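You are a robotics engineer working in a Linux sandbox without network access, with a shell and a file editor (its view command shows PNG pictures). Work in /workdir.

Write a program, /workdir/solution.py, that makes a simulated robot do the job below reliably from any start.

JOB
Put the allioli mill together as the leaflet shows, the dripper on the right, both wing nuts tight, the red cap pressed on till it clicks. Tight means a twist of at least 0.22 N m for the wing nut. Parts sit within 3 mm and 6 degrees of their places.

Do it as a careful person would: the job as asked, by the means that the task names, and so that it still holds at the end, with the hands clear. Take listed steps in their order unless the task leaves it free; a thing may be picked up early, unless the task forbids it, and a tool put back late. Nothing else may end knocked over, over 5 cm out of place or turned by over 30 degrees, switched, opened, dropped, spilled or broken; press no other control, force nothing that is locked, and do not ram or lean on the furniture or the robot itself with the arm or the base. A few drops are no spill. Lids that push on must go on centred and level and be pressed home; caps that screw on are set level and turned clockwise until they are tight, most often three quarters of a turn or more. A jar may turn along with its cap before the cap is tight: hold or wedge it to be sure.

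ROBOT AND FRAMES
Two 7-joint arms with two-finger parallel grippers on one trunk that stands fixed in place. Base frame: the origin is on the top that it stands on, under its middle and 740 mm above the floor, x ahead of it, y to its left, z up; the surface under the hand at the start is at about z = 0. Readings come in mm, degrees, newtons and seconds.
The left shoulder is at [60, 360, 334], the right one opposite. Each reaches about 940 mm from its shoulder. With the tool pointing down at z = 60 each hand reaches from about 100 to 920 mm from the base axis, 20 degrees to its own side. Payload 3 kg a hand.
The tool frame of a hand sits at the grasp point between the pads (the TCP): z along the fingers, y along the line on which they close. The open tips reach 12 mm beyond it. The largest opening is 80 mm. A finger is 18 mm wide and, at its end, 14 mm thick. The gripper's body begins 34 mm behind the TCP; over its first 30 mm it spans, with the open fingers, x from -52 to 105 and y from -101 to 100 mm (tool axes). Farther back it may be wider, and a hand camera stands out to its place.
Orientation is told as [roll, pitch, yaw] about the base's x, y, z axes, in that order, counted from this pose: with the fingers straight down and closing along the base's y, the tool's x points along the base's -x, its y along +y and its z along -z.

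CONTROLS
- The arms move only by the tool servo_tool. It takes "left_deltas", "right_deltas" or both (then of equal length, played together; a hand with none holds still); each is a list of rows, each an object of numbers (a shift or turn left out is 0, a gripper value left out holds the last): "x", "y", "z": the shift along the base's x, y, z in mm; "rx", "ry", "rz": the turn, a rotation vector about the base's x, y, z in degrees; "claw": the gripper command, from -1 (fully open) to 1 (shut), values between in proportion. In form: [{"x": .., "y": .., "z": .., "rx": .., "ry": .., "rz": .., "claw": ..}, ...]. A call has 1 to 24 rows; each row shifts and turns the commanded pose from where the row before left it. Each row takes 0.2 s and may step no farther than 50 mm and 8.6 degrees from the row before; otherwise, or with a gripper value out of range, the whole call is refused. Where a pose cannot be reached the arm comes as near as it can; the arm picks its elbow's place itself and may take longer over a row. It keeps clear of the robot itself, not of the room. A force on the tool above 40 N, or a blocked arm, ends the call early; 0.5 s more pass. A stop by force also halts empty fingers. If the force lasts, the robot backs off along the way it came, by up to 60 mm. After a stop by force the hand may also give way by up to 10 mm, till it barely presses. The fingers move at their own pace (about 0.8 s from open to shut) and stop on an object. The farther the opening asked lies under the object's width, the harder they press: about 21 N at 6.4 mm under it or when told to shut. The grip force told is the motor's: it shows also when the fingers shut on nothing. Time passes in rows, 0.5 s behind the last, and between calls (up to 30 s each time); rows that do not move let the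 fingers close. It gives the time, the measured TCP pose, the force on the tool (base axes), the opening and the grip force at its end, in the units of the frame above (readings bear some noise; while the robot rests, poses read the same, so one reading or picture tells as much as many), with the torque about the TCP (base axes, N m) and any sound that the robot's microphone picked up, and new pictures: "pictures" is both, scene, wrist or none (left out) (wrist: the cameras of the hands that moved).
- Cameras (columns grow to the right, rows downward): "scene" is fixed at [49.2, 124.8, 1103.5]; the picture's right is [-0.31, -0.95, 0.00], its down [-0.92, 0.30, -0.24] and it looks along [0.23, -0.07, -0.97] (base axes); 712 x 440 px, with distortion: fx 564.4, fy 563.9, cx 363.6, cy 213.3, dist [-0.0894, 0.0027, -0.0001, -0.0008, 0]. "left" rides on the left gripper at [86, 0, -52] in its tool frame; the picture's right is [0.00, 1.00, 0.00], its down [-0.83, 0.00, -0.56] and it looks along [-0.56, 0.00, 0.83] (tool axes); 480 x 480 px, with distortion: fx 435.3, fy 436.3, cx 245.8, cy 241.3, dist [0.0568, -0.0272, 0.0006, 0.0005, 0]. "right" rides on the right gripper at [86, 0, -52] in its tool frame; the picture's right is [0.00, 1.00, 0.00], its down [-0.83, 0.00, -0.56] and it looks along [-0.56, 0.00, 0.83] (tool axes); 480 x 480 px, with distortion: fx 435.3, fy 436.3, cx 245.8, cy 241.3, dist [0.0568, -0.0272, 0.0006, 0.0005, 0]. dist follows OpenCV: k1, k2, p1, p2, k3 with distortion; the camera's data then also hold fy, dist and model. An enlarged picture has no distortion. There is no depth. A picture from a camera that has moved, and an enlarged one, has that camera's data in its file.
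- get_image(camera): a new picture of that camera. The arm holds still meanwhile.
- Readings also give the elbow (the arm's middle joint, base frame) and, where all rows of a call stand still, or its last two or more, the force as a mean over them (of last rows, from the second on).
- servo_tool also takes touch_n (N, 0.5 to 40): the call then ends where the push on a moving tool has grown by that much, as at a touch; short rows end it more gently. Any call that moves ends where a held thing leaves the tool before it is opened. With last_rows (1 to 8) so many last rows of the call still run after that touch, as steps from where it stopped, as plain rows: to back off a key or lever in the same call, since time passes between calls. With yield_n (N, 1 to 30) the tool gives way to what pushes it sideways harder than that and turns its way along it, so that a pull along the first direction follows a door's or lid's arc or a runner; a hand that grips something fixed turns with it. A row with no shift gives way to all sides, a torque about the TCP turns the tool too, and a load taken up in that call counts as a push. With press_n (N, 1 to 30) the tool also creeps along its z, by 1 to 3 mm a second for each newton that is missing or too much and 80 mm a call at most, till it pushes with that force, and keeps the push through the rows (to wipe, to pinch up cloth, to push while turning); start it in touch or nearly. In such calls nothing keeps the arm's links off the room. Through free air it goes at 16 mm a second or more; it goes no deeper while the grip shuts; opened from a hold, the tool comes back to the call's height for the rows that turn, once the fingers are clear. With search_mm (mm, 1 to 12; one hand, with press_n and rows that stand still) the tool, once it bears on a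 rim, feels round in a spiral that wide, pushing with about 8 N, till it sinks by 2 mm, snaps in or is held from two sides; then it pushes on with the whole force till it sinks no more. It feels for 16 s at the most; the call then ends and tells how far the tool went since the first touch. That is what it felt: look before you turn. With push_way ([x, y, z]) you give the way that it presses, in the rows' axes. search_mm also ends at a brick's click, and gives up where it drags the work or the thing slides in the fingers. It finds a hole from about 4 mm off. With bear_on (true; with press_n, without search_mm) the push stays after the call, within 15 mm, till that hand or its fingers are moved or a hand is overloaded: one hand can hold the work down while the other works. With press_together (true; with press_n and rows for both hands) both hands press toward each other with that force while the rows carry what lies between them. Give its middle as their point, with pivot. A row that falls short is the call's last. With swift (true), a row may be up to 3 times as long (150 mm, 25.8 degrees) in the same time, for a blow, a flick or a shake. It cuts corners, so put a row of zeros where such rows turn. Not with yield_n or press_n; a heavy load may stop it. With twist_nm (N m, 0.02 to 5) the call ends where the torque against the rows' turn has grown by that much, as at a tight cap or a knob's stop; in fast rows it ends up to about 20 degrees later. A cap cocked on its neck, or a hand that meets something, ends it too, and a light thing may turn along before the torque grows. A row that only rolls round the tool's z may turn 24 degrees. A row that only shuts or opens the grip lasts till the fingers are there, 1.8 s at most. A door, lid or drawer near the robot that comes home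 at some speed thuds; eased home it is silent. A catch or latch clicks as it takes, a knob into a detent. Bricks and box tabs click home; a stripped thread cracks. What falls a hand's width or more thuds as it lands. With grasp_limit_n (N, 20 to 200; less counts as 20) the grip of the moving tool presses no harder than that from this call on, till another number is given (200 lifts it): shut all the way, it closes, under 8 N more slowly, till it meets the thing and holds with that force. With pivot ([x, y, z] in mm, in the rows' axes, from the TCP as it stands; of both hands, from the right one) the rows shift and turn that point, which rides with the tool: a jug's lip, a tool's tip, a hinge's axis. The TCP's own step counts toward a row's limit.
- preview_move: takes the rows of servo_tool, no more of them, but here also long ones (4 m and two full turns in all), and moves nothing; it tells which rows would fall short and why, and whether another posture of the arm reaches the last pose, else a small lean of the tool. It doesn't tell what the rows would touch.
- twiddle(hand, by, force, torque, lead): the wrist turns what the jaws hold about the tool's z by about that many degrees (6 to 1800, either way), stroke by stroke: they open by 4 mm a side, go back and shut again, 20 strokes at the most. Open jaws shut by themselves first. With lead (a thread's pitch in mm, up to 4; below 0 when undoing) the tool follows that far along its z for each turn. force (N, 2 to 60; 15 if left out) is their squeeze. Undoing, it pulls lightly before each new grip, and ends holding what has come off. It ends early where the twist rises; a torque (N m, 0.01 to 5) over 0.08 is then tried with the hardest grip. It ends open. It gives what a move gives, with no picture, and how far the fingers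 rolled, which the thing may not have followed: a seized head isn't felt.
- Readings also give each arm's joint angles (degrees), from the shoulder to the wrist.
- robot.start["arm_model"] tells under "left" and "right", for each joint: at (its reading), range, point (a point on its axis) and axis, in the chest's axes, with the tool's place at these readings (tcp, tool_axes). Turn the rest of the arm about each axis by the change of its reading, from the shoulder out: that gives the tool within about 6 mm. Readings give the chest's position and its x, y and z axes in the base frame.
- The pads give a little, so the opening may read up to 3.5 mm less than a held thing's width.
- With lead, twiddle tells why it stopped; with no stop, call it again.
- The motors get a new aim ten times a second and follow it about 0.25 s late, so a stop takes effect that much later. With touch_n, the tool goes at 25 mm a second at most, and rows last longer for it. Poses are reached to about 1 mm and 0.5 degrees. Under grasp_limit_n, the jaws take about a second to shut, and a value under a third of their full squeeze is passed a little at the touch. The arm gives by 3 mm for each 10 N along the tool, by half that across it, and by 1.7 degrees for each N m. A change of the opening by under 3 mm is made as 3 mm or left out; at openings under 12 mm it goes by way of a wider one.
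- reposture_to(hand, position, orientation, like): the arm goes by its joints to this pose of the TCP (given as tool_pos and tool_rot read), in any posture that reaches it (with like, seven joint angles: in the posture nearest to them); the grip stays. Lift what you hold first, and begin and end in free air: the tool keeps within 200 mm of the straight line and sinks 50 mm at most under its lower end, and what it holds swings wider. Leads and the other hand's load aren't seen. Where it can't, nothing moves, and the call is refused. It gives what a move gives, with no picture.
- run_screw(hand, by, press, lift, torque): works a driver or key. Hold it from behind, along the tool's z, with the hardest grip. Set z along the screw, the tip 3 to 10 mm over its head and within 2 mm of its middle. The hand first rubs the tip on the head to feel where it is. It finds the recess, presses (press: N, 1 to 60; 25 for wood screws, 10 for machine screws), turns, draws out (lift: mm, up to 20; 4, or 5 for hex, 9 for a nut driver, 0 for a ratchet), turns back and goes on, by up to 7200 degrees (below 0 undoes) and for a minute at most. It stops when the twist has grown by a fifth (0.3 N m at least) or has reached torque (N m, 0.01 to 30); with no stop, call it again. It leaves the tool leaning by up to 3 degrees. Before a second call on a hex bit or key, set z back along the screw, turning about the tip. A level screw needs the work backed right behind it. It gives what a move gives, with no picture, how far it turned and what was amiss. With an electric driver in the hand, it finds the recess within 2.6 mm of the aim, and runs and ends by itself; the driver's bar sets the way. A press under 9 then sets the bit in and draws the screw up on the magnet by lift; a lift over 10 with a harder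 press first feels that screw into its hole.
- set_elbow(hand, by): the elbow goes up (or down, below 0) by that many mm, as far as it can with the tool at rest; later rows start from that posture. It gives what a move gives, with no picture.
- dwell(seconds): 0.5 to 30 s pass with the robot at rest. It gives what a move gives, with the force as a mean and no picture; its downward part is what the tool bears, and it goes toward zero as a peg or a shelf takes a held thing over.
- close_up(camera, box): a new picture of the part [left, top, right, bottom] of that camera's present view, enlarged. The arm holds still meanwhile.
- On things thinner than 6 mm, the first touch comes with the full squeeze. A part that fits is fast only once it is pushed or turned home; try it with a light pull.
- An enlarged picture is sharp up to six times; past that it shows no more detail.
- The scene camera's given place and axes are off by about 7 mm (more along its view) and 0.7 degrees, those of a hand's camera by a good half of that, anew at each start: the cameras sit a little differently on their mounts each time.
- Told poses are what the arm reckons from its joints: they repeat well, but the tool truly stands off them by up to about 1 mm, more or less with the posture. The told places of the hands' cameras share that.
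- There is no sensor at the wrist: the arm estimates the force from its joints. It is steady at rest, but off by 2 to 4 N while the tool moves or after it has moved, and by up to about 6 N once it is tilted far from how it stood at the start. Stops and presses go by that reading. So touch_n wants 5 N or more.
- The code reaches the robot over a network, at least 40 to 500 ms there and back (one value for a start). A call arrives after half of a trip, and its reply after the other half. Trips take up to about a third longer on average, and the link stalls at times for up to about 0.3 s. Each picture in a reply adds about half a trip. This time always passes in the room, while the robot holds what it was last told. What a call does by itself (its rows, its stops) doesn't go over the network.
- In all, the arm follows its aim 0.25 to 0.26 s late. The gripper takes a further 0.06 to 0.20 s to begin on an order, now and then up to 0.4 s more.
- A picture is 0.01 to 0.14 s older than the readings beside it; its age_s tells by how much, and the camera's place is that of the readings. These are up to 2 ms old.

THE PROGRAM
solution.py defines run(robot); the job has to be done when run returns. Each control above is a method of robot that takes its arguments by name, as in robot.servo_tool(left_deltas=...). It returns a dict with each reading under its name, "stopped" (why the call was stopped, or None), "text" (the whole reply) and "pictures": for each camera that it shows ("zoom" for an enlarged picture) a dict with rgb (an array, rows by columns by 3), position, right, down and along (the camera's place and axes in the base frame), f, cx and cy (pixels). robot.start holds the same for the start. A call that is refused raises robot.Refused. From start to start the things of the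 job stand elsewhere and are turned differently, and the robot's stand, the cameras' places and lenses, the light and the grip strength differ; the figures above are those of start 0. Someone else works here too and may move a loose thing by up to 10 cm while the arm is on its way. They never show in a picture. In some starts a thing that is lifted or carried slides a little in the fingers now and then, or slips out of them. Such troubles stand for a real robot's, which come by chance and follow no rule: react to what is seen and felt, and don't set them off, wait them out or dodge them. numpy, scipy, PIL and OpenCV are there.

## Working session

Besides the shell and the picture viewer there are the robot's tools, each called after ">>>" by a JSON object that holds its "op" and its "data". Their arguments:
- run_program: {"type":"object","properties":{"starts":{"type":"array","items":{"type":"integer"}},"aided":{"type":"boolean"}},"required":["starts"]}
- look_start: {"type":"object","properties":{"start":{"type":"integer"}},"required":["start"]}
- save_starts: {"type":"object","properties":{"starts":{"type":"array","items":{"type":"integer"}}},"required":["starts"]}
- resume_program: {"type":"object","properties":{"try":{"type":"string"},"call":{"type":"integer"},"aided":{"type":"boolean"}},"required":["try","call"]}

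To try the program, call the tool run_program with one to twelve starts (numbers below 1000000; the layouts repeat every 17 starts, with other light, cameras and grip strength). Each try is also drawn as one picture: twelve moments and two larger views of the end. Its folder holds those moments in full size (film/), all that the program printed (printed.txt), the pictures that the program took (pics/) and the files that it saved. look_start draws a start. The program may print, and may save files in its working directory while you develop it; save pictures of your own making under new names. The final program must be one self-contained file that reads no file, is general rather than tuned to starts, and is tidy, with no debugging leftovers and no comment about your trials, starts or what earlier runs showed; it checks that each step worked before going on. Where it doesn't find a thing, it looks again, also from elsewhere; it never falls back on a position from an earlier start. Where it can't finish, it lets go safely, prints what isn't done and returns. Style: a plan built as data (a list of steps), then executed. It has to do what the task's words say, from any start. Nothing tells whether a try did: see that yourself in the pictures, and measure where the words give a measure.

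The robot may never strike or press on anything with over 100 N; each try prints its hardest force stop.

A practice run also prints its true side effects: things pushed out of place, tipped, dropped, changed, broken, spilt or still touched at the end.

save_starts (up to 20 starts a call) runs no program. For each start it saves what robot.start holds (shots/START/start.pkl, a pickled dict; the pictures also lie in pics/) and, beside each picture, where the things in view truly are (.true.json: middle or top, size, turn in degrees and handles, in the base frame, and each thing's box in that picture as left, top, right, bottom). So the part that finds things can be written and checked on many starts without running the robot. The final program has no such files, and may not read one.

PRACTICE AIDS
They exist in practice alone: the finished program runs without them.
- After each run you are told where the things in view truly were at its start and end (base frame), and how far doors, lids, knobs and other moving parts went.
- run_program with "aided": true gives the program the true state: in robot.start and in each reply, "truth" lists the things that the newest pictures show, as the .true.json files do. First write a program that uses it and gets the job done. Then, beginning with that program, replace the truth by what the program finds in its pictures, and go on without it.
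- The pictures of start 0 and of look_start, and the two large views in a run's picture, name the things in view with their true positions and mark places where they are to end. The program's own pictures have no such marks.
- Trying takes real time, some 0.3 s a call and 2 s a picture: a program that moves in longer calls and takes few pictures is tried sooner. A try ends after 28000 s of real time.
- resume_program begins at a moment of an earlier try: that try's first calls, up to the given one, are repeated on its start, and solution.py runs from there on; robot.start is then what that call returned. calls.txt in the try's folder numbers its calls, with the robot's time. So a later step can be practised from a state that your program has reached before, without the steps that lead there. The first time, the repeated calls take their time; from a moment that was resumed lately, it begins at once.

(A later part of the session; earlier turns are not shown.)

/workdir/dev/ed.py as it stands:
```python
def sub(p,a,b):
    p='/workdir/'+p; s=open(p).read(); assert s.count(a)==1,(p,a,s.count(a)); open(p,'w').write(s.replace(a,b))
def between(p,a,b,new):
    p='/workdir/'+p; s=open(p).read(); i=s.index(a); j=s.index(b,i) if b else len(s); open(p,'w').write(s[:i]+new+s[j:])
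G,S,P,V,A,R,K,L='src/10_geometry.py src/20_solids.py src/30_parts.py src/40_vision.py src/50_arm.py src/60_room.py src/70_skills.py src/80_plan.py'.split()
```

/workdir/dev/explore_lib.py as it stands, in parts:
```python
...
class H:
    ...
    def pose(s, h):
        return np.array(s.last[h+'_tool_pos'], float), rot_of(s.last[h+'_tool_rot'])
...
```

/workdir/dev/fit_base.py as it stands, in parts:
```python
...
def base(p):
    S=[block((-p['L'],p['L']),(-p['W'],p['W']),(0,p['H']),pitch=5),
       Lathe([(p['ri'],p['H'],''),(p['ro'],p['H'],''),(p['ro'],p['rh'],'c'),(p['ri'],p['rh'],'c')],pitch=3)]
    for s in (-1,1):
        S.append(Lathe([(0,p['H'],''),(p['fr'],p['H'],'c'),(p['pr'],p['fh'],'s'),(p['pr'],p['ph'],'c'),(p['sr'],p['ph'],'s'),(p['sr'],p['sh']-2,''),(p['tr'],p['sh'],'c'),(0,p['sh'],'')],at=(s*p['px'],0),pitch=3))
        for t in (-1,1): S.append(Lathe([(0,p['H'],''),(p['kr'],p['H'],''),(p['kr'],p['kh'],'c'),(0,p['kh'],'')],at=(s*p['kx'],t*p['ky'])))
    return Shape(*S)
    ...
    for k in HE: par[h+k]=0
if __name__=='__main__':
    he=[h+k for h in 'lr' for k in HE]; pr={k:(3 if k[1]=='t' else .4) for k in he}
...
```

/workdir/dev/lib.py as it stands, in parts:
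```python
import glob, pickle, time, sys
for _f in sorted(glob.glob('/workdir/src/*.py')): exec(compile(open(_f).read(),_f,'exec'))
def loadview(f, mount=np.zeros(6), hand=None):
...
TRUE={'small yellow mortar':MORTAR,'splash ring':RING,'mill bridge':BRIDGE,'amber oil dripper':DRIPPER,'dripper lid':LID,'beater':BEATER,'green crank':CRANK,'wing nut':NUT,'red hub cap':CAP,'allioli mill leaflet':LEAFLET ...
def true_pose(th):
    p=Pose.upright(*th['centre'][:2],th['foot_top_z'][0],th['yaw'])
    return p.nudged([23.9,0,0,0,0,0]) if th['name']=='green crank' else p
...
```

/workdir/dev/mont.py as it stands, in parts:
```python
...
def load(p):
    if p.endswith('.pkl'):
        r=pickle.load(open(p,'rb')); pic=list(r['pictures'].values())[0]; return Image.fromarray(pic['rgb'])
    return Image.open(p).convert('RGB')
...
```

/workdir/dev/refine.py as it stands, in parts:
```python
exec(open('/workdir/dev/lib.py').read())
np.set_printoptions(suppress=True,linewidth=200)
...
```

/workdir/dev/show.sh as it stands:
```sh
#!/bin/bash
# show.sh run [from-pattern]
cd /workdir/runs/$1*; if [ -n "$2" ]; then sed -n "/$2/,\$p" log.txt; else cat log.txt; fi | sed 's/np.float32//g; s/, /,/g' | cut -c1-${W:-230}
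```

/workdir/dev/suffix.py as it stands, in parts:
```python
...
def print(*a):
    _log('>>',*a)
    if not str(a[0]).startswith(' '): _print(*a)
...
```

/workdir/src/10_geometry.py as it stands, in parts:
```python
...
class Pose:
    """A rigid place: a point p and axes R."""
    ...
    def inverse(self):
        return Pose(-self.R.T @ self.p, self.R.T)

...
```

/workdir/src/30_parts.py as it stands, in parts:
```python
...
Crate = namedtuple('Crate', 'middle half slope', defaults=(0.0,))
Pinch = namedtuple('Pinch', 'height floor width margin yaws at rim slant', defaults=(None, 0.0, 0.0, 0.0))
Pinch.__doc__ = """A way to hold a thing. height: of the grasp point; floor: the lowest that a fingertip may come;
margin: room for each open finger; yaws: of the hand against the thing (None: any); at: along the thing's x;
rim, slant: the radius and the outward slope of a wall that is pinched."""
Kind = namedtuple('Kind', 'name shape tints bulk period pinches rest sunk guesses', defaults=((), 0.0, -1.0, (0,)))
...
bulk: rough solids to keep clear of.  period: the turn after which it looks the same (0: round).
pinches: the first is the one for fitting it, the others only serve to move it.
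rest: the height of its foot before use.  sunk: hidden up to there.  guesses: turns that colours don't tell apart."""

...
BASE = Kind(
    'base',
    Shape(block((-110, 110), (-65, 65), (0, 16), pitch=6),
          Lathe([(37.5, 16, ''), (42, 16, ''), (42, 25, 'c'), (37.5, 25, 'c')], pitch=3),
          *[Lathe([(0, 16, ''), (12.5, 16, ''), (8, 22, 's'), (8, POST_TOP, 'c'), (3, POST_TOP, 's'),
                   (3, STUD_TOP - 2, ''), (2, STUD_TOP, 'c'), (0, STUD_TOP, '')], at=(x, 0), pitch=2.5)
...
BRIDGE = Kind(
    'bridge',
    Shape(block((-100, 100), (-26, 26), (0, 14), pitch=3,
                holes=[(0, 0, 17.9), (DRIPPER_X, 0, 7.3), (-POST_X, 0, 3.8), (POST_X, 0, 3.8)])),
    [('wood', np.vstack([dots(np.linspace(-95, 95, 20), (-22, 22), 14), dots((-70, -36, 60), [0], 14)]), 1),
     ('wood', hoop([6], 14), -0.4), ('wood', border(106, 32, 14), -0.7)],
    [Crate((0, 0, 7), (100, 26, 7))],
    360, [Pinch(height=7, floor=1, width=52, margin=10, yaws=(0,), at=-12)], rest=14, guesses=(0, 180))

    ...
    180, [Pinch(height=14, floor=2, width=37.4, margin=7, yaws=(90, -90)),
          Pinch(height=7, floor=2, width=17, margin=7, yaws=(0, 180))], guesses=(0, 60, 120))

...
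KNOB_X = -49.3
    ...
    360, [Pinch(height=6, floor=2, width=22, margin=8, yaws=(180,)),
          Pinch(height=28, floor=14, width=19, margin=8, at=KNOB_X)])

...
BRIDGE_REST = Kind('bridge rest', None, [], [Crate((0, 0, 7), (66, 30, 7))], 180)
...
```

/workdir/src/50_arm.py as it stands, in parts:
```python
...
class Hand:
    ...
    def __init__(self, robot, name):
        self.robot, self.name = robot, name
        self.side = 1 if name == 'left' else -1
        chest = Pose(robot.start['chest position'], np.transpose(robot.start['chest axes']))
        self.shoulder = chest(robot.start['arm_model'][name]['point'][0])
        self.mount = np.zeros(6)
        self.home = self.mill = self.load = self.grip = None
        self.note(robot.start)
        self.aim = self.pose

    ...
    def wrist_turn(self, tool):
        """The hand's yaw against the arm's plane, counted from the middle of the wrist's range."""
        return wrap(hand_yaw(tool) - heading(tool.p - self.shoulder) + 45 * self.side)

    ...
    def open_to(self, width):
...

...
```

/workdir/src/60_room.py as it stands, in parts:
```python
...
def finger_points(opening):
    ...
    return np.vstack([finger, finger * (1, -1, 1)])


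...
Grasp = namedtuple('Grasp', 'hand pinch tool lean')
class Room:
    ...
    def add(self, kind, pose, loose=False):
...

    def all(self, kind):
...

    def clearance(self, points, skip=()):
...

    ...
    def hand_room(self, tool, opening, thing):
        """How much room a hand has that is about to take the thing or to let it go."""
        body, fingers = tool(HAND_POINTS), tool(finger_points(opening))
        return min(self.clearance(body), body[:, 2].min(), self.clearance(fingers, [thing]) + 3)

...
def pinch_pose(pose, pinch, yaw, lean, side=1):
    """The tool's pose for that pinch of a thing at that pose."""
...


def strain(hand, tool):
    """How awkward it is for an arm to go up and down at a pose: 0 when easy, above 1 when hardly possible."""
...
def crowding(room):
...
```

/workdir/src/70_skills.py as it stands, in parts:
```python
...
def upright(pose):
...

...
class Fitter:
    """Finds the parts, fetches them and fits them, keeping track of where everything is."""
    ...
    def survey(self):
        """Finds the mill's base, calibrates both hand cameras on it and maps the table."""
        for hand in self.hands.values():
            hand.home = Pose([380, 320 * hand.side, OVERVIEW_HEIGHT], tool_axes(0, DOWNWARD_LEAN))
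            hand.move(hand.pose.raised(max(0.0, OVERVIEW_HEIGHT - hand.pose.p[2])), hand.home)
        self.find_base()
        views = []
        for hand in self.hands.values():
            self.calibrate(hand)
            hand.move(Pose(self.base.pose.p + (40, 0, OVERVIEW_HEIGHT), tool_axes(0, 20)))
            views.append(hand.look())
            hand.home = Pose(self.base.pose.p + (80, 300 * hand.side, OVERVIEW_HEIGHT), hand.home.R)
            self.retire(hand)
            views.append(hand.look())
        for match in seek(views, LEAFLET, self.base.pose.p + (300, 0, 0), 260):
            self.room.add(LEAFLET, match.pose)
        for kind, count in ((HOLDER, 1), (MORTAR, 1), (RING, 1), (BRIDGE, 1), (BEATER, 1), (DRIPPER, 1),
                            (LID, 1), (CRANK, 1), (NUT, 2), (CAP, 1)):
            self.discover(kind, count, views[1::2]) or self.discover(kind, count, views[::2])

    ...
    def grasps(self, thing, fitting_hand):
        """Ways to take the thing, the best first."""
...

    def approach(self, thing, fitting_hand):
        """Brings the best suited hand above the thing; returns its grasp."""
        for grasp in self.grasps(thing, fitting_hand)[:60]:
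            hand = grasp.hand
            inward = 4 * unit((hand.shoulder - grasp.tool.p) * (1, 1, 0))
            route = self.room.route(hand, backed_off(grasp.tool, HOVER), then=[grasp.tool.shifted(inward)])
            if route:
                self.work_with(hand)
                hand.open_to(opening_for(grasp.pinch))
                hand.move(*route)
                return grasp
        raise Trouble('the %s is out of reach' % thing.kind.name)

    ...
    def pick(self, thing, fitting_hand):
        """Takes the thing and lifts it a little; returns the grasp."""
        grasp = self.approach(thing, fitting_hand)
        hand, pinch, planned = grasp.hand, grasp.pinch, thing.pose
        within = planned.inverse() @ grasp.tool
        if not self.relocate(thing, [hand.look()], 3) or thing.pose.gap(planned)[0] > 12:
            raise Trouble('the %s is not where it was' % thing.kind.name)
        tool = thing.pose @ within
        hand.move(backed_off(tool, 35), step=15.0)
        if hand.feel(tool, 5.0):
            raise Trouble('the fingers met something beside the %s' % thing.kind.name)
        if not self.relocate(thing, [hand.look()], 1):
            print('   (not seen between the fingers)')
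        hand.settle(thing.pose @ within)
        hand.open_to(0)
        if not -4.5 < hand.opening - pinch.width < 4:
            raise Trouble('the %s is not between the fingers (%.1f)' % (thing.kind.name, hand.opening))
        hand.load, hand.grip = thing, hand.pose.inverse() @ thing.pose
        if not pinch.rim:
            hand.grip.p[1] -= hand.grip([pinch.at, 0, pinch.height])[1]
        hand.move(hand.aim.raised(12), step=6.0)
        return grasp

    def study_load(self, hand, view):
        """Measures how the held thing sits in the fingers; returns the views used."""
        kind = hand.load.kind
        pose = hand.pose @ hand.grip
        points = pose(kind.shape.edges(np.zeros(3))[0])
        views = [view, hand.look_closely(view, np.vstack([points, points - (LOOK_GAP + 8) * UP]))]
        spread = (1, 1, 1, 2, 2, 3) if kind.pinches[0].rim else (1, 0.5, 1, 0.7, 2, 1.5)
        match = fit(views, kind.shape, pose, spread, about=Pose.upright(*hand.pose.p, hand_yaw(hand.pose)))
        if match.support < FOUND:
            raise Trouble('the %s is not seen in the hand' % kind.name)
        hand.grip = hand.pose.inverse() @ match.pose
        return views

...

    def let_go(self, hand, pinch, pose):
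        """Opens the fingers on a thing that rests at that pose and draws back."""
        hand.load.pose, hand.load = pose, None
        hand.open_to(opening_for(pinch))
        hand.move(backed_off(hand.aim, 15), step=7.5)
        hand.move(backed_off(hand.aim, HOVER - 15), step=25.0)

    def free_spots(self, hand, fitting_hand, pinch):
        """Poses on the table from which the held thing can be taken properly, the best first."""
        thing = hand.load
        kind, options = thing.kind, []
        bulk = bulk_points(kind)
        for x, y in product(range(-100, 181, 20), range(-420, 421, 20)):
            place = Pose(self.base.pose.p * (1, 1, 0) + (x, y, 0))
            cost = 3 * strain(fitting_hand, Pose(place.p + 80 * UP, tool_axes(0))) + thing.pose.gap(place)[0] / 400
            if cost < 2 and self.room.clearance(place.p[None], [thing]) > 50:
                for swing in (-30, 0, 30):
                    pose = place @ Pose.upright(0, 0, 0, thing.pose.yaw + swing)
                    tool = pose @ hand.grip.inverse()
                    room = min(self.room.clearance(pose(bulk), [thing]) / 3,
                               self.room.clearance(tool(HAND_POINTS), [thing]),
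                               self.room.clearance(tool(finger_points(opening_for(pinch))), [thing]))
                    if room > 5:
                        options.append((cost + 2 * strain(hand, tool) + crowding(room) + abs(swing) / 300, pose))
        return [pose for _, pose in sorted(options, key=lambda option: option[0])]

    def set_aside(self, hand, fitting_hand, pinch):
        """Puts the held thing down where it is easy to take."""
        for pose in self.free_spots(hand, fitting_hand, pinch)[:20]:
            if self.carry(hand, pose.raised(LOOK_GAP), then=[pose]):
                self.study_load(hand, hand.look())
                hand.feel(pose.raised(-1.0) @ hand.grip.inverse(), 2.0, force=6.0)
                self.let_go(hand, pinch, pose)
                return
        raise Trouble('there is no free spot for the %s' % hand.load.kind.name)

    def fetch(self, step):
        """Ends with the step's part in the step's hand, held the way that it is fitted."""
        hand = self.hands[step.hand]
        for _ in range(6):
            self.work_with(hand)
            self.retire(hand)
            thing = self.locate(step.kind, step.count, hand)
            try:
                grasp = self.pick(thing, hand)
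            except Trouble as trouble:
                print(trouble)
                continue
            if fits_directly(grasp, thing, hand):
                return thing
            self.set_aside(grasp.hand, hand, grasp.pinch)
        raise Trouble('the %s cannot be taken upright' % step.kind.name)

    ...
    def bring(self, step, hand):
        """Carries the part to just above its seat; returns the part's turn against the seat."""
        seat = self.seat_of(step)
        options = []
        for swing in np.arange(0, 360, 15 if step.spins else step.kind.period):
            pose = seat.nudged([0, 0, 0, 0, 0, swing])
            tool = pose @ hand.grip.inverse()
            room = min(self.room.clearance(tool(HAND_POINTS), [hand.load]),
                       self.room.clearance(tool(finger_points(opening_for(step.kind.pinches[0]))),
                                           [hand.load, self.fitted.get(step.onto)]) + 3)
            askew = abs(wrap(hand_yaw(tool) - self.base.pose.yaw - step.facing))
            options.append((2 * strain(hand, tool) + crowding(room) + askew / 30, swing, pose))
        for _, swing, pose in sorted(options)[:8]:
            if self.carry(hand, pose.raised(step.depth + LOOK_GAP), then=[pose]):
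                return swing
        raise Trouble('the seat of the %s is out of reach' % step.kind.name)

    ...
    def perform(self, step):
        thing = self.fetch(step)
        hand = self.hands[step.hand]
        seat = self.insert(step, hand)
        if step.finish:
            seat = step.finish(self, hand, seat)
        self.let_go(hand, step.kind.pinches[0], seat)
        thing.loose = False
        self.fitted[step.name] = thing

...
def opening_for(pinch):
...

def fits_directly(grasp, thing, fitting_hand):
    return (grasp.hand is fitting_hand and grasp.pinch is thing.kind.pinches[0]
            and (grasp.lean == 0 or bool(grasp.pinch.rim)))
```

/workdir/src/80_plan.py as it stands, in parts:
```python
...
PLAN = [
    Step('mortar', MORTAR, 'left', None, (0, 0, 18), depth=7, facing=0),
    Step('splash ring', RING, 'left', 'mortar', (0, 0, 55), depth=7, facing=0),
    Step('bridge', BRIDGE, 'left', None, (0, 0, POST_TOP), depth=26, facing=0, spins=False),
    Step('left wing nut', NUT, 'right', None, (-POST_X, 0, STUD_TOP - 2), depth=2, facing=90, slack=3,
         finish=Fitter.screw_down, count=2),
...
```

>>> {"op": "run_program", "data": {"starts": [3], "aided": true}}

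```text
start 3: the program ran to its end; ended at 120 s after 80 calls; force stops 0; side effects: none; picture: runs/016_start3/film.png
truly, at the start (base frame, mm): small yellow mortar middle [226.0, 226.0, 31.0], turned -80.0 degrees; splash ring middle [223.0, 378.0, 13.0], turned -79.0 degrees; mill bridge middle [438.0, 266.0, 21.0], turned -87.0 degrees; amber oil dripper middle [474.0, -254.0, 47.0], turned -100.0 degrees; dripper lid middle [308.0, -289.0, 12.0], turned -97.0 degrees; beater middle [459.0, -337.0, 97.0], turned -100.0 degrees; green crank middle [359.0, -401.0, 20.0], turned -93.0 degrees; wing nut middle [210.0, -148.0, 11.0], turned -139.0 degrees; wing nut middle [451.0, -100.0, 11.0], turned -48.0 degrees; red hub cap middle [292.0, -187.0, 9.0], turned -71.0 degrees; allioli mill leaflet middle [602.0, 84.0, 133.0], turned -89.0 degrees; beater holder middle [466.0, -298.0, 49.0], turned -100.0 degrees; bridge rest middle [438.0, 266.0, 7.0], turned -87.0 degrees
truly, at the end (base frame, mm): small yellow mortar middle [300.0, 0.0, 49.0], turned -93.0 degrees; splash ring middle [301.0, 0.0, 86.0], turned -166.0 degrees; mill bridge middle [438.0, 266.0, 21.0], turned -87.0 degrees; amber oil dripper middle [474.0, -254.0, 47.0], turned -100.0 degrees; dripper lid middle [308.0, -289.0, 12.0], turned -97.0 degrees; beater middle [459.0, -337.0, 97.0], turned -100.0 degrees; green crank middle [359.0, -401.0, 20.0], turned -93.0 degrees; wing nut middle [210.0, -148.0, 11.0], turned -139.0 degrees; wing nut middle [451.0, -100.0, 11.0], turned -48.0 degrees; red hub cap middle [292.0, -187.0, 9.0], turned -71.0 degrees; beater holder middle [466.0, -298.0, 49.0], turned -100.0 degrees; bridge rest middle [438.0, 266.0,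 7.0], turned -87.0 degrees; allioli mill leaflet middle [602.0, 84.0, 133.0], turned -89.0 degrees
mortar
splash ring
bridge
the bridge is out of reach
the bridge is out of reach
the bridge is out of reach
the bridge is out of reach
the bridge is out of reach
the bridge is out of reach
ine 1368, in run
    try: _run(_Spy(robot))
         ~~~~^^^^^^^^^^^^^
  File "solution.py", line 1295, in run
    fitter.perform(step)
    ~~~~~~~~~~~~~~^^^^^^
  File "solution.py", line 1243, in perform
    thing = self.fetch(step)
  File "solution.py", line 1189, in fetch
    raise Trouble('the %s cannot be taken upright' % step.kind.name)
<run_path>.Trouble: the bridge cannot be taken upright
```

```bash
cd /workdir && dev/show.sh 016 | grep -v 'servo' | cut -c1-200; dev/show.sh 016 | tail -22
```

```text
[  4     6]   seek base [([305.9,-5.2,0.0],90,(0.91))] 0.2s
[ 14    19]   calib support [0.84,0.87,0.84,0.92,0.86]
[ 14    19]  calibrate ('left',[6.09,-1.63,0.01,0.36,-0.19,0.02],[301.12,0.08,0.12],-89.83) 6.4s
[ 28    41]   calib support [0.88,0.85,0.88,0.82,0.86]
[ 28    41]  calibrate ('right',[-0.11,2.94,3.54,-0.21,0.39,-0.08],[301.11,0.84,0.26],-89.76) 6.9s
[ 32    51]   seek leaflet [([603.1,84.7,0.0],-89,(0.97))] 0.5s
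[ 32    51]   seek holder [([467.3,-297.5,0.0],-100,(0.84))] 0.5s
[ 32    51]   seek mortar [([228.1,225.6,0.0],0,(0.89))] 0.4s
[ 32    51]   seek splash ring [([224.1,378.0,0.0],0,(0.92))] 0.4s
[ 32    51]   seek bridge [([439.6,266.3,14.0],-87,(0.8))] 0.8s
[ 32    51]   seek beater [([459.8,-336.5,15.0],171,(0.93))] 1.0s
[ 32    51]   seek dripper [([475.0,-252.9,16.0],0,(0.97))] 0.2s
[ 32    51]   seek dripper lid [([309.1,-288.5,0.0],0,(0.81))] 0.2s
[ 32    51]   seek crank [([359.2,-424.4,0.0],-93,(0.85))] 0.6s
[ 32    51]   seek wing nut [([210.0,-147.8,0.0],42,(0.93)),([450.7,-99.0,0.0],132,(0.9))] 0.5s
[ 32    51]   seek red cap [([292.4,-187.2,0.0],0,(0.69))] 0.3s
[ 32    51] >> mortar
[ 33    51]   fit f003 MORTAR p [228.1,225.4,0.0] yaw 0.0 tilt 0.0 d [0.0,-0.2,0.0] [0.0,0.0,0.0] sup 0.93 n 458
[ 36    63]  approach ('mortar','left','pinch',0,'yaw',-75,'lean',30,'room 11.4 strain 0.00') 3.4s
[ 37    63]   fit f004 MORTAR p [227.7,225.7,0.0] yaw 0.0 tilt 0.0 d [-0.4,0.3,0.0] [0.0,0.0,0.0] sup 0.92 n 303
[ 40    67]   fit f005 MORTAR p [227.8,225.7,0.0] yaw 0.0 tilt 0.0 d [0.1,-0.0,0.0] [0.0,0.0,0.0] sup 0.88 n 176
[ 46    75]   fit f006 MORTAR p [305.9,0.5,38.6] yaw -16.1 tilt 1.6 d [-1.5,3.7,-1.0] [1.5,0.4,-1.3] sup 0.83 n 328
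[ 46    75]   fit f007 BASE p [301.0,-0.1,0.1] yaw -89.8 tilt 0.0 d [0.1,-0.1,0.0] [0.0,0.0,0.0] sup 0.89 n 227
[ 48    79] >>    short 0.1
[ 51    83] >> splash ring
[ 54    87]   fit f008 RING p [224.0,377.7,0.0] yaw 0.0 tilt 0.0 d [-0.1,-0.3,0.0] [0.0,0.0,0.0] sup 0.93 n 551
[ 57    93]  approach ('splash ring','left','pinch',0,'yaw',0,'lean',42,'room 11.7 strain 0.10') 2.3s
[ 58    93]   fit f009 RING p [224.7,378.7,0.0] yaw 0.0 tilt 0.0 d [0.7,0.9,0.0] [0.0,0.0,0.0] sup 0.95 n 344
[ 61    96]   fit f010 RING p [224.8,379.1,0.0] yaw 0.0 tilt 0.0 d [0.1,0.4,0.0] [0.0,0.0,0.0] sup 0.94 n 186
[ 67   106]   fit f011 RING p [301.7,2.2,94.7] yaw -93.2 tilt 1.2 d [-2.9,1.5,0.6] [-0.9,0.0,-3.3] sup 0.92 n 308
[ 67   106]   fit f012 MORTAR p [301.4,-0.5,18.1] yaw -14.8 tilt 0.0 d [0.5,-0.3,0.0] [0.0,0.0,0.0] sup 0.96 n 159
[ 69   110] >>    short 0.1
[ 72   114] >> bridge
[ 75   117]   fit f013 BRIDGE p [439.4,265.9,14.0] yaw -86.6 tilt 0.0 d [0.4,-0.2,0.0] [0.0,0.0,-0.1] sup 0.80 n 394
[ 75   117] >> the bridge is out of reach
[ 76   117]   fit f014 BRIDGE p [439.5,266.0,14.0] yaw -86.6 tilt 0.0 d [-0.1,0.0,0.0] [0.0,0.0,0.0] sup 0.82 n 394
[ 76   117] >> the bridge is out of reach
[ 77   117]   fit f015 BRIDGE p [439.4,266.0,14.0] yaw -86.6 tilt 0.0 d [-0.0,-0.0,0.0] [0.0,0.0,0.0] sup 0.82 n 394
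[ 77   117] >> the bridge is out of reach
[ 78   117]   fit f016 BRIDGE p [439.5,266.0,14.0] yaw -86.6 tilt 0.0 d [0.0,0.0,0.0] [0.0,0.0,-0.0] sup 0.82 n 394
[ 78   117] >> the bridge is out of reach
[ 79   117]   fit f017 BRIDGE p [439.4,266.0,14.0] yaw -86.6 tilt 0.0 d [0.0,-0.0,0.0] [0.0,0.0,0.0] sup 0.83 n 394
[ 79   117] >> the bridge is out of reach
[ 80   117]   fit f018 BRIDGE p [439.5,266.0,14.0] yaw -86.6 tilt 0.0 d [0.0,0.0,0.0] [0.0,0.0,-0.0] sup 0.82 n 394
[ 80   117] >> the bridge is out of reach
[ 80   117] Traceback (most recent call last):
  File "solution.py",line 1368,in run
    try: _run(_Spy(robot))
         ~~~~^^^^^^^^^^^^^
  File "solution.py",line 1295,in run
    fitter.perform(step)
    ~~~~~~~~~~~~~~^^^^^^
  File "solution.py",line 1243,in perform
    thing = self.fetch(step)
  File "solution.py",line 1189,in fetch
    raise Trouble('the %s cannot be taken upright' % step.kind.name)
<run_path>.Trouble: the bridge cannot be taken upright

[ 76   117] >> the bridge is out of reach
[ 77   117]   fit f015 BRIDGE p [439.4,266.0,14.0] yaw -86.6 tilt 0.0 d [-0.0,-0.0,0.0] [0.0,0.0,0.0] sup 0.82 n 394
[ 77   117] >> the bridge is out of reach
[ 78   117]   fit f016 BRIDGE p [439.5,266.0,14.0] yaw -86.6 tilt 0.0 d [0.0,0.0,0.0] [0.0,0.0,-0.0] sup 0.82 n 394
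[ 78   117] >> the bridge is out of reach
[ 79   117]   fit f017 BRIDGE p [439.4,266.0,14.0] yaw -86.6 tilt 0.0 d [0.0,-0.0,0.0] [0.0,0.0,0.0] sup 0.83 n 394
[ 79   117] >> the bridge is out of reach
[ 80   117]   fit f018 BRIDGE p [439.5,266.0,14.0] yaw -86.6 tilt 0.0 d [0.0,0.0,0.0] [0.0,0.0,-0.0] sup 0.82 n 394
[ 80   117] >> the bridge is out of reach
[ 80   117] Traceback (most recent call last):
  File "solution.py",line 1368,in run
    try: _run(_Spy(robot))
         ~~~~^^^^^^^^^^^^^
  File "solution.py",line 1295,in run
    fitter.perform(step)
    ~~~~~~~~~~~~~~^^^^^^
  File "solution.py",line 1243,in perform
    thing = self.fetch(step)
  File "solution.py",line 1189,in fetch
    raise Trouble('the %s cannot be taken upright' % step.kind.name)
<run_path>.Trouble: the bridge cannot be taken upright
```

```bash
cd /workdir && python - <<'E'
exec(open('/workdir/dev/ed.py').read())
sub(P,"'height floor width margin yaws at rim slant', defaults=(None, 0.0, 0.0, 0.0))","'height floor width margin yaws at rim slant fits', defaults=(None, 0.0, 0.0, 0.0, True))")
sub(P,"the outward slope of a wall that is pinched.","the outward slope of a wall that is pinched;\nfits: whether the thing can be fitted that way, or only be moved.")
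sub(P,"pinches: the first is the one for fitting it, the others only serve to move it.\n","pinches: the ways to hold it, the best first.\n")
sub(P,"360, [Pinch(height=7, floor=1, width=52, margin=10, yaws=(0,), at=-12)], rest=14, guesses=(0, 180))","360, [Pinch(height=7, floor=3, width=52, margin=9, yaws=(0,), at=at) for at in (-12, -28, 20, -44, 44, -60, -76)],\n    rest=14, guesses=(0, 180))")
sub(P,"yaws=(0, 180))], guesses","yaws=(0, 180), fits=False)], guesses")
sub(P,"at=KNOB_X)])","at=KNOB_X, fits=False)])")
between(K,"def fits_directly",None,'''def fits_directly(grasp, fitting_hand):
    return grasp.hand is fitting_hand and grasp.pinch.fits and (grasp.lean == 0 or grasp.pinch.rim > 0)
''')
between(K,"        for hand in self.hands.values():\n            for pinch in","    def approach",'''        for hand, (rank, pinch) in product(self.hands.values(), enumerate(thing.kind.pinches)):
            yaws = np.add(pinch.yaws, thing.pose.yaw) if pinch.yaws else range(0, 360, 15)
            for yaw, lean, side in product(yaws, (0, -20, 15, 30, 42, 55), (1, -1) if pinch.rim else (1,)):
                grasp = Grasp(hand, pinch, pinch_pose(thing.pose, pinch, yaw, lean, side), lean)
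                cost = (2 * strain(hand, grasp.tool) + abs(lean) / 40 + abs(hand.wrist_turn(grasp.tool)) / 900
                        + 0.15 * rank + (0 if fits_directly(grasp, fitting_hand) else 2))
                if cost < 7:
                    room = self.room.hand_room(grasp.tool, opening_for(pinch), thing)
                    if room > 2:
                        options.append((cost + crowding(room), grasp))
        return [grasp for _, grasp in sorted(options, key=lambda option: option[0])]

''')
sub(K,"if fits_directly(grasp, thing, hand):","if fits_directly(grasp, hand):")
sub(K,"hand.load, hand.grip = thing, hand.pose.inverse() @ thing.pose","hand.load, hand.pinch, hand.grip = thing, pinch, hand.pose.inverse() @ thing.pose")
sub(A,"self.load = self.grip","self.load = self.pinch = self.grip")
s=open('/workdir/'+K).read()
s=s.replace("opening_for(step.kind.pinches[0])","opening_for(hand.pinch)").replace("self.let_go(hand, step.kind.pinches[0], seat)","self.let_go(hand, seat)").replace("def let_go(self, hand, pinch, pose)","def let_go(self, hand, pose)").replace("self.let_go(hand, pinch, pose)","self.let_go(hand, pose)")
s=s.replace("hand.load.pose, hand.load = pose, None\n        hand.open_to(opening_for(pinch))","hand.load.pose, hand.load = pose, None\n        hand.open_to(opening_for(hand.pinch))")
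s=s.replace("def free_spots(self, hand, fitting_hand, pinch)","def free_spots(self, hand, fitting_hand)").replace("tool(finger_points(opening_for(pinch))), [thing]))","tool(finger_points(opening_for(hand.pinch))), [thing]))").replace("def set_aside(self, hand, fitting_hand, pinch)","def set_aside(self, hand, fitting_hand)").replace("self.free_spots(hand, fitting_hand, pinch)","self.free_spots(hand, fitting_hand)").replace("self.set_aside(grasp.hand, hand, grasp.pinch)","self.set_aside(grasp.hand, hand)").replace("if kind.pinches[0].rim else","if hand.pinch.rim else")
open('/workdir/'+K,'w').write(s)
sub(R,"return min(self.clearance(body), body[:, 2].min(), self.clearance(fingers, [thing]) + 3)","under = [thing] + self.all(BRIDGE_REST) * (thing.kind is BRIDGE)\n        return min(self.clearance(body), body[:, 2].min(), self.clearance(fingers, under) + 3)")
E
cat > dev/plan_test.py <<'E'
exec(open('/workdir/dev/lib.py').read())
import json
class FakeRobot:
    def __init__(s,n): s.start=pickle.load(open(f'/workdir/shots/{n}/start.pkl','rb'))
def layout(n):
    th={}
    for f in glob.glob(f'/workdir/shots/{n}/pics/*.true.json'):
        for t in json.load(open(f))['things']: th[(t['name'],tuple(t['centre']))]=t
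    F=Fitter(FakeRobot(n)); F.base=F.room.add(BASE,Pose.upright(300,100 if n in(0,11) else 0,0,-90))
    for t in th.values():
        k=BRIDGE_REST if t['name']=='bridge rest' else TRUE[t['name']]; F.room.add(k,true_pose(t),bool(k.pinches))
    return F
if __name__=='__main__':
  for n in range(17):
    F=layout(n); out=[]
    for step in PLAN:
        c=[t for t in F.room.all(step.kind) if t.loose]
        if not c: continue
        th=c[0]; h=F.hands[step.hand]; t0=time.time(); gs=F.grasps(th,h)
        if not gs: out.append(step.kind.name+' NONE'); 
        else:
            g=gs[0]; out.append('%s:%s%s%d/%d(%.0f,%.1f)'%(step.kind.name.split()[-1][:4],'' if fits_directly(g,h) else '*',g.hand.name[0],th.kind.pinches.index(g.pinch),g.lean,F.room.hand_room(g.tool,opening_for(g.pinch),th),strain(g.hand,g.tool)))
        under=F.fitted[step.onto] if step.onto in F.fitted else F.base
        th.pose=Pose(under.pose(step.at),F.base.pose.R); th.loose=False; F.fitted[step.name]=th
    print(n,' '.join(out))
E
python dev/plan_test.py
```

```text
0 mort:l0/15(19,0.0) ring:l0/30(19,0.3) brid:l0/0(33,0.0) nut:*r1/0(10,0.0) nut:r0/0(19,0.0) beat:r0/0(5,0.0) drip:r0/0(28,0.0) lid:r0/0(22,0.5) cran:*r1/30(20,0.0) cap:*r0/15(25,0.0)
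1 mort:l0/30(11,0.0) ring:l0/0(30,0.0) brid:l0/0(25,0.0) nut:*r1/30(16,0.0) nut:*r0/15(20,0.0) beat:r0/0(5,0.0) drip:r0/0(29,0.0) lid:*l0/0(19,0.8) cran:*r1/15(20,0.0) cap:*r0/42(25,0.1)
2 mort:l0/30(11,0.0) ring:l0/30(19,0.0) brid:l0/0(35,0.0) nut:*l0/0(21,0.5) nut:*l1/15(23,0.3) beat:r0/0(5,0.0) drip:r0/0(27,0.0) lid:*l0/0(34,0.7) cran:*r1/42(19,0.0) cap:*r0/55(8,0.0)
3 mort:l0/30(11,0.0) ring:l0/42(12,0.1) brid:l6/0(26,0.0) nut:*l1/30(14,0.2) nut:r0/0(19,0.0) beat:r0/0(5,0.0) drip:r0/0(29,0.0) lid:*r0/30(29,0.0) cran:r0/0(20,1.1) cap:*r0/15(18,0.0)
4 mort:l0/0(25,0.0) ring:l0/15(27,0.0) brid:l0/0(35,0.0) nut:*l0/0(26,0.0) nut:*l0/15(21,0.5) beat:r0/0(5,0.0) drip:r0/0(28,0.0) lid:*r0/15(18,0.0) cran:*r1/15(9,0.0) cap:*r0/55(8,0.2)
5 mort:l0/15(19,0.0) ring:l0/42(12,0.0) brid:l0/0(35,0.0) nut:*r1/15(13,0.0) nut:r0/0(15,0.0) beat:r0/0(5,0.0) drip:r0/0(21,0.0) lid:*r0/30(23,0.0) cran:r0/0(20,1.1) cap:*r0/30(29,0.0)
6 mort:l0/0(25,0.0) ring:l0/15(27,0.0) brid:l0/0(35,0.0) nut:*l0/0(12,0.2) nut:*l0/55(3,0.4) beat:r0/0(5,0.0) drip:r0/0(29,0.0) lid:*l0/-20(24,0.7) cran:*r1/42(19,0.0) cap:*r0/55(8,0.2)
7 mort:l0/15(19,0.0) ring:l0/-20(23,0.0) brid:l0/0(35,0.0) nut:*l0/0(26,0.0) nut:r0/0(6,0.2) beat:r0/0(5,0.0) drip:r0/0(21,0.0) lid:r0/0(6,0.0) cran:r0/0(20,0.0) cap:*l0/-20(22,0.7)
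8 mort:l0/0(22,0.0) ring:l0/42(12,0.0) brid:l0/0(23,0.0) nut:*l1/0(24,0.4) nut:*r0/15(19,0.0) beat:r0/0(5,0.0) drip:r0/0(29,0.0) lid:r0/0(20,0.2) cran:*r1/30(14,0.0) cap:*r0/30(20,0.0)
9 mort:l0/0(25,0.0) ring:l0/0(30,0.0) brid:l0/0(35,0.0) nut:*l0/30(22,0.1) nut:*l0/0(26,0.4) beat:r0/0(5,0.0) drip:r0/0(27,0.0) lid:*l0/0(26,0.7) cran:*l1/30(20,1.0) cap:*r0/42(20,0.0)
10 mort:l0/15(19,0.0) ring:l0/0(30,0.0) brid:l0/0(35,0.0) nut:*l0/0(26,0.1) nut:*l0/0(12,0.5) beat:r0/0(5,0.0) drip:r0/0(29,0.0) lid:*l0/0(34,0.3) cran:*l1/0(22,0.6) cap:r0/0(30,0.3)
11 mort:l0/15(19,0.0) ring:l0/42(12,0.0) brid:l5/0(18,0.0) nut:r0/0(25,0.0) nut:r0/0(19,0.0) beat:r0/0(5,0.0) drip:r0/0(29,0.0) lid:r0/0(27,0.7) cran:*l1/0(22,0.3) cap:*r0/15(31,0.0)
12 mort:l0/0(22,0.0) ring:l0/30(19,0.2) brid:l0/0(18,0.0) nut:*l0/0(17,0.5) nut:*l0/42(12,0.3) beat:r0/0(5,0.0) drip:r0/0(22,0.0) lid:*r0/30(11,0.0) cran:r0/0(20,0.0) cap:*l0/0(31,0.4)
13 mort:l0/0(25,0.0) ring:l0/30(19,0.0) brid:l0/0(35,0.0) wing nut NONE beat:r0/0(5,0.0) drip:r0/0(19,0.0) lid:*r0/30(20,0.0) cran:*r1/42(19,0.0) cap:r0/0(21,1.2)
14 brid:l5/0(22,0.0) nut:*r1/30(18,0.0) beat:r0/0(5,0.0) drip:r0/0(29,0.0) lid:*r0/15(35,0.0) cran:*r1/30(20,0.0) cap:r0/0(25,0.0)
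15 mort:l0/0(25,0.0) ring:l0/15(27,0.0) brid:l0/0(35,0.0) nut:*l0/0(26,0.2) nut:r0/0(15,0.0) beat:r0/0(5,0.0) drip:r0/0(29,0.0) lid:*l0/0(24,0.4) cran:*r1/55(20,0.0) cap:r0/0(31,1.3)
16 mort:l0/15(19,0.0) ring:l0/30(19,0.0) brid:l0/0(13,0.0) nut:*l0/0(16,0.4) nut:*l0/42(11,0.3) beat:r0/0(5,0.0) drip:r0/0(25,0.0) lid:*r0/15(14,0.0) cran:r0/0(20,0.0) cap:*r0/30(27,0.0)
```

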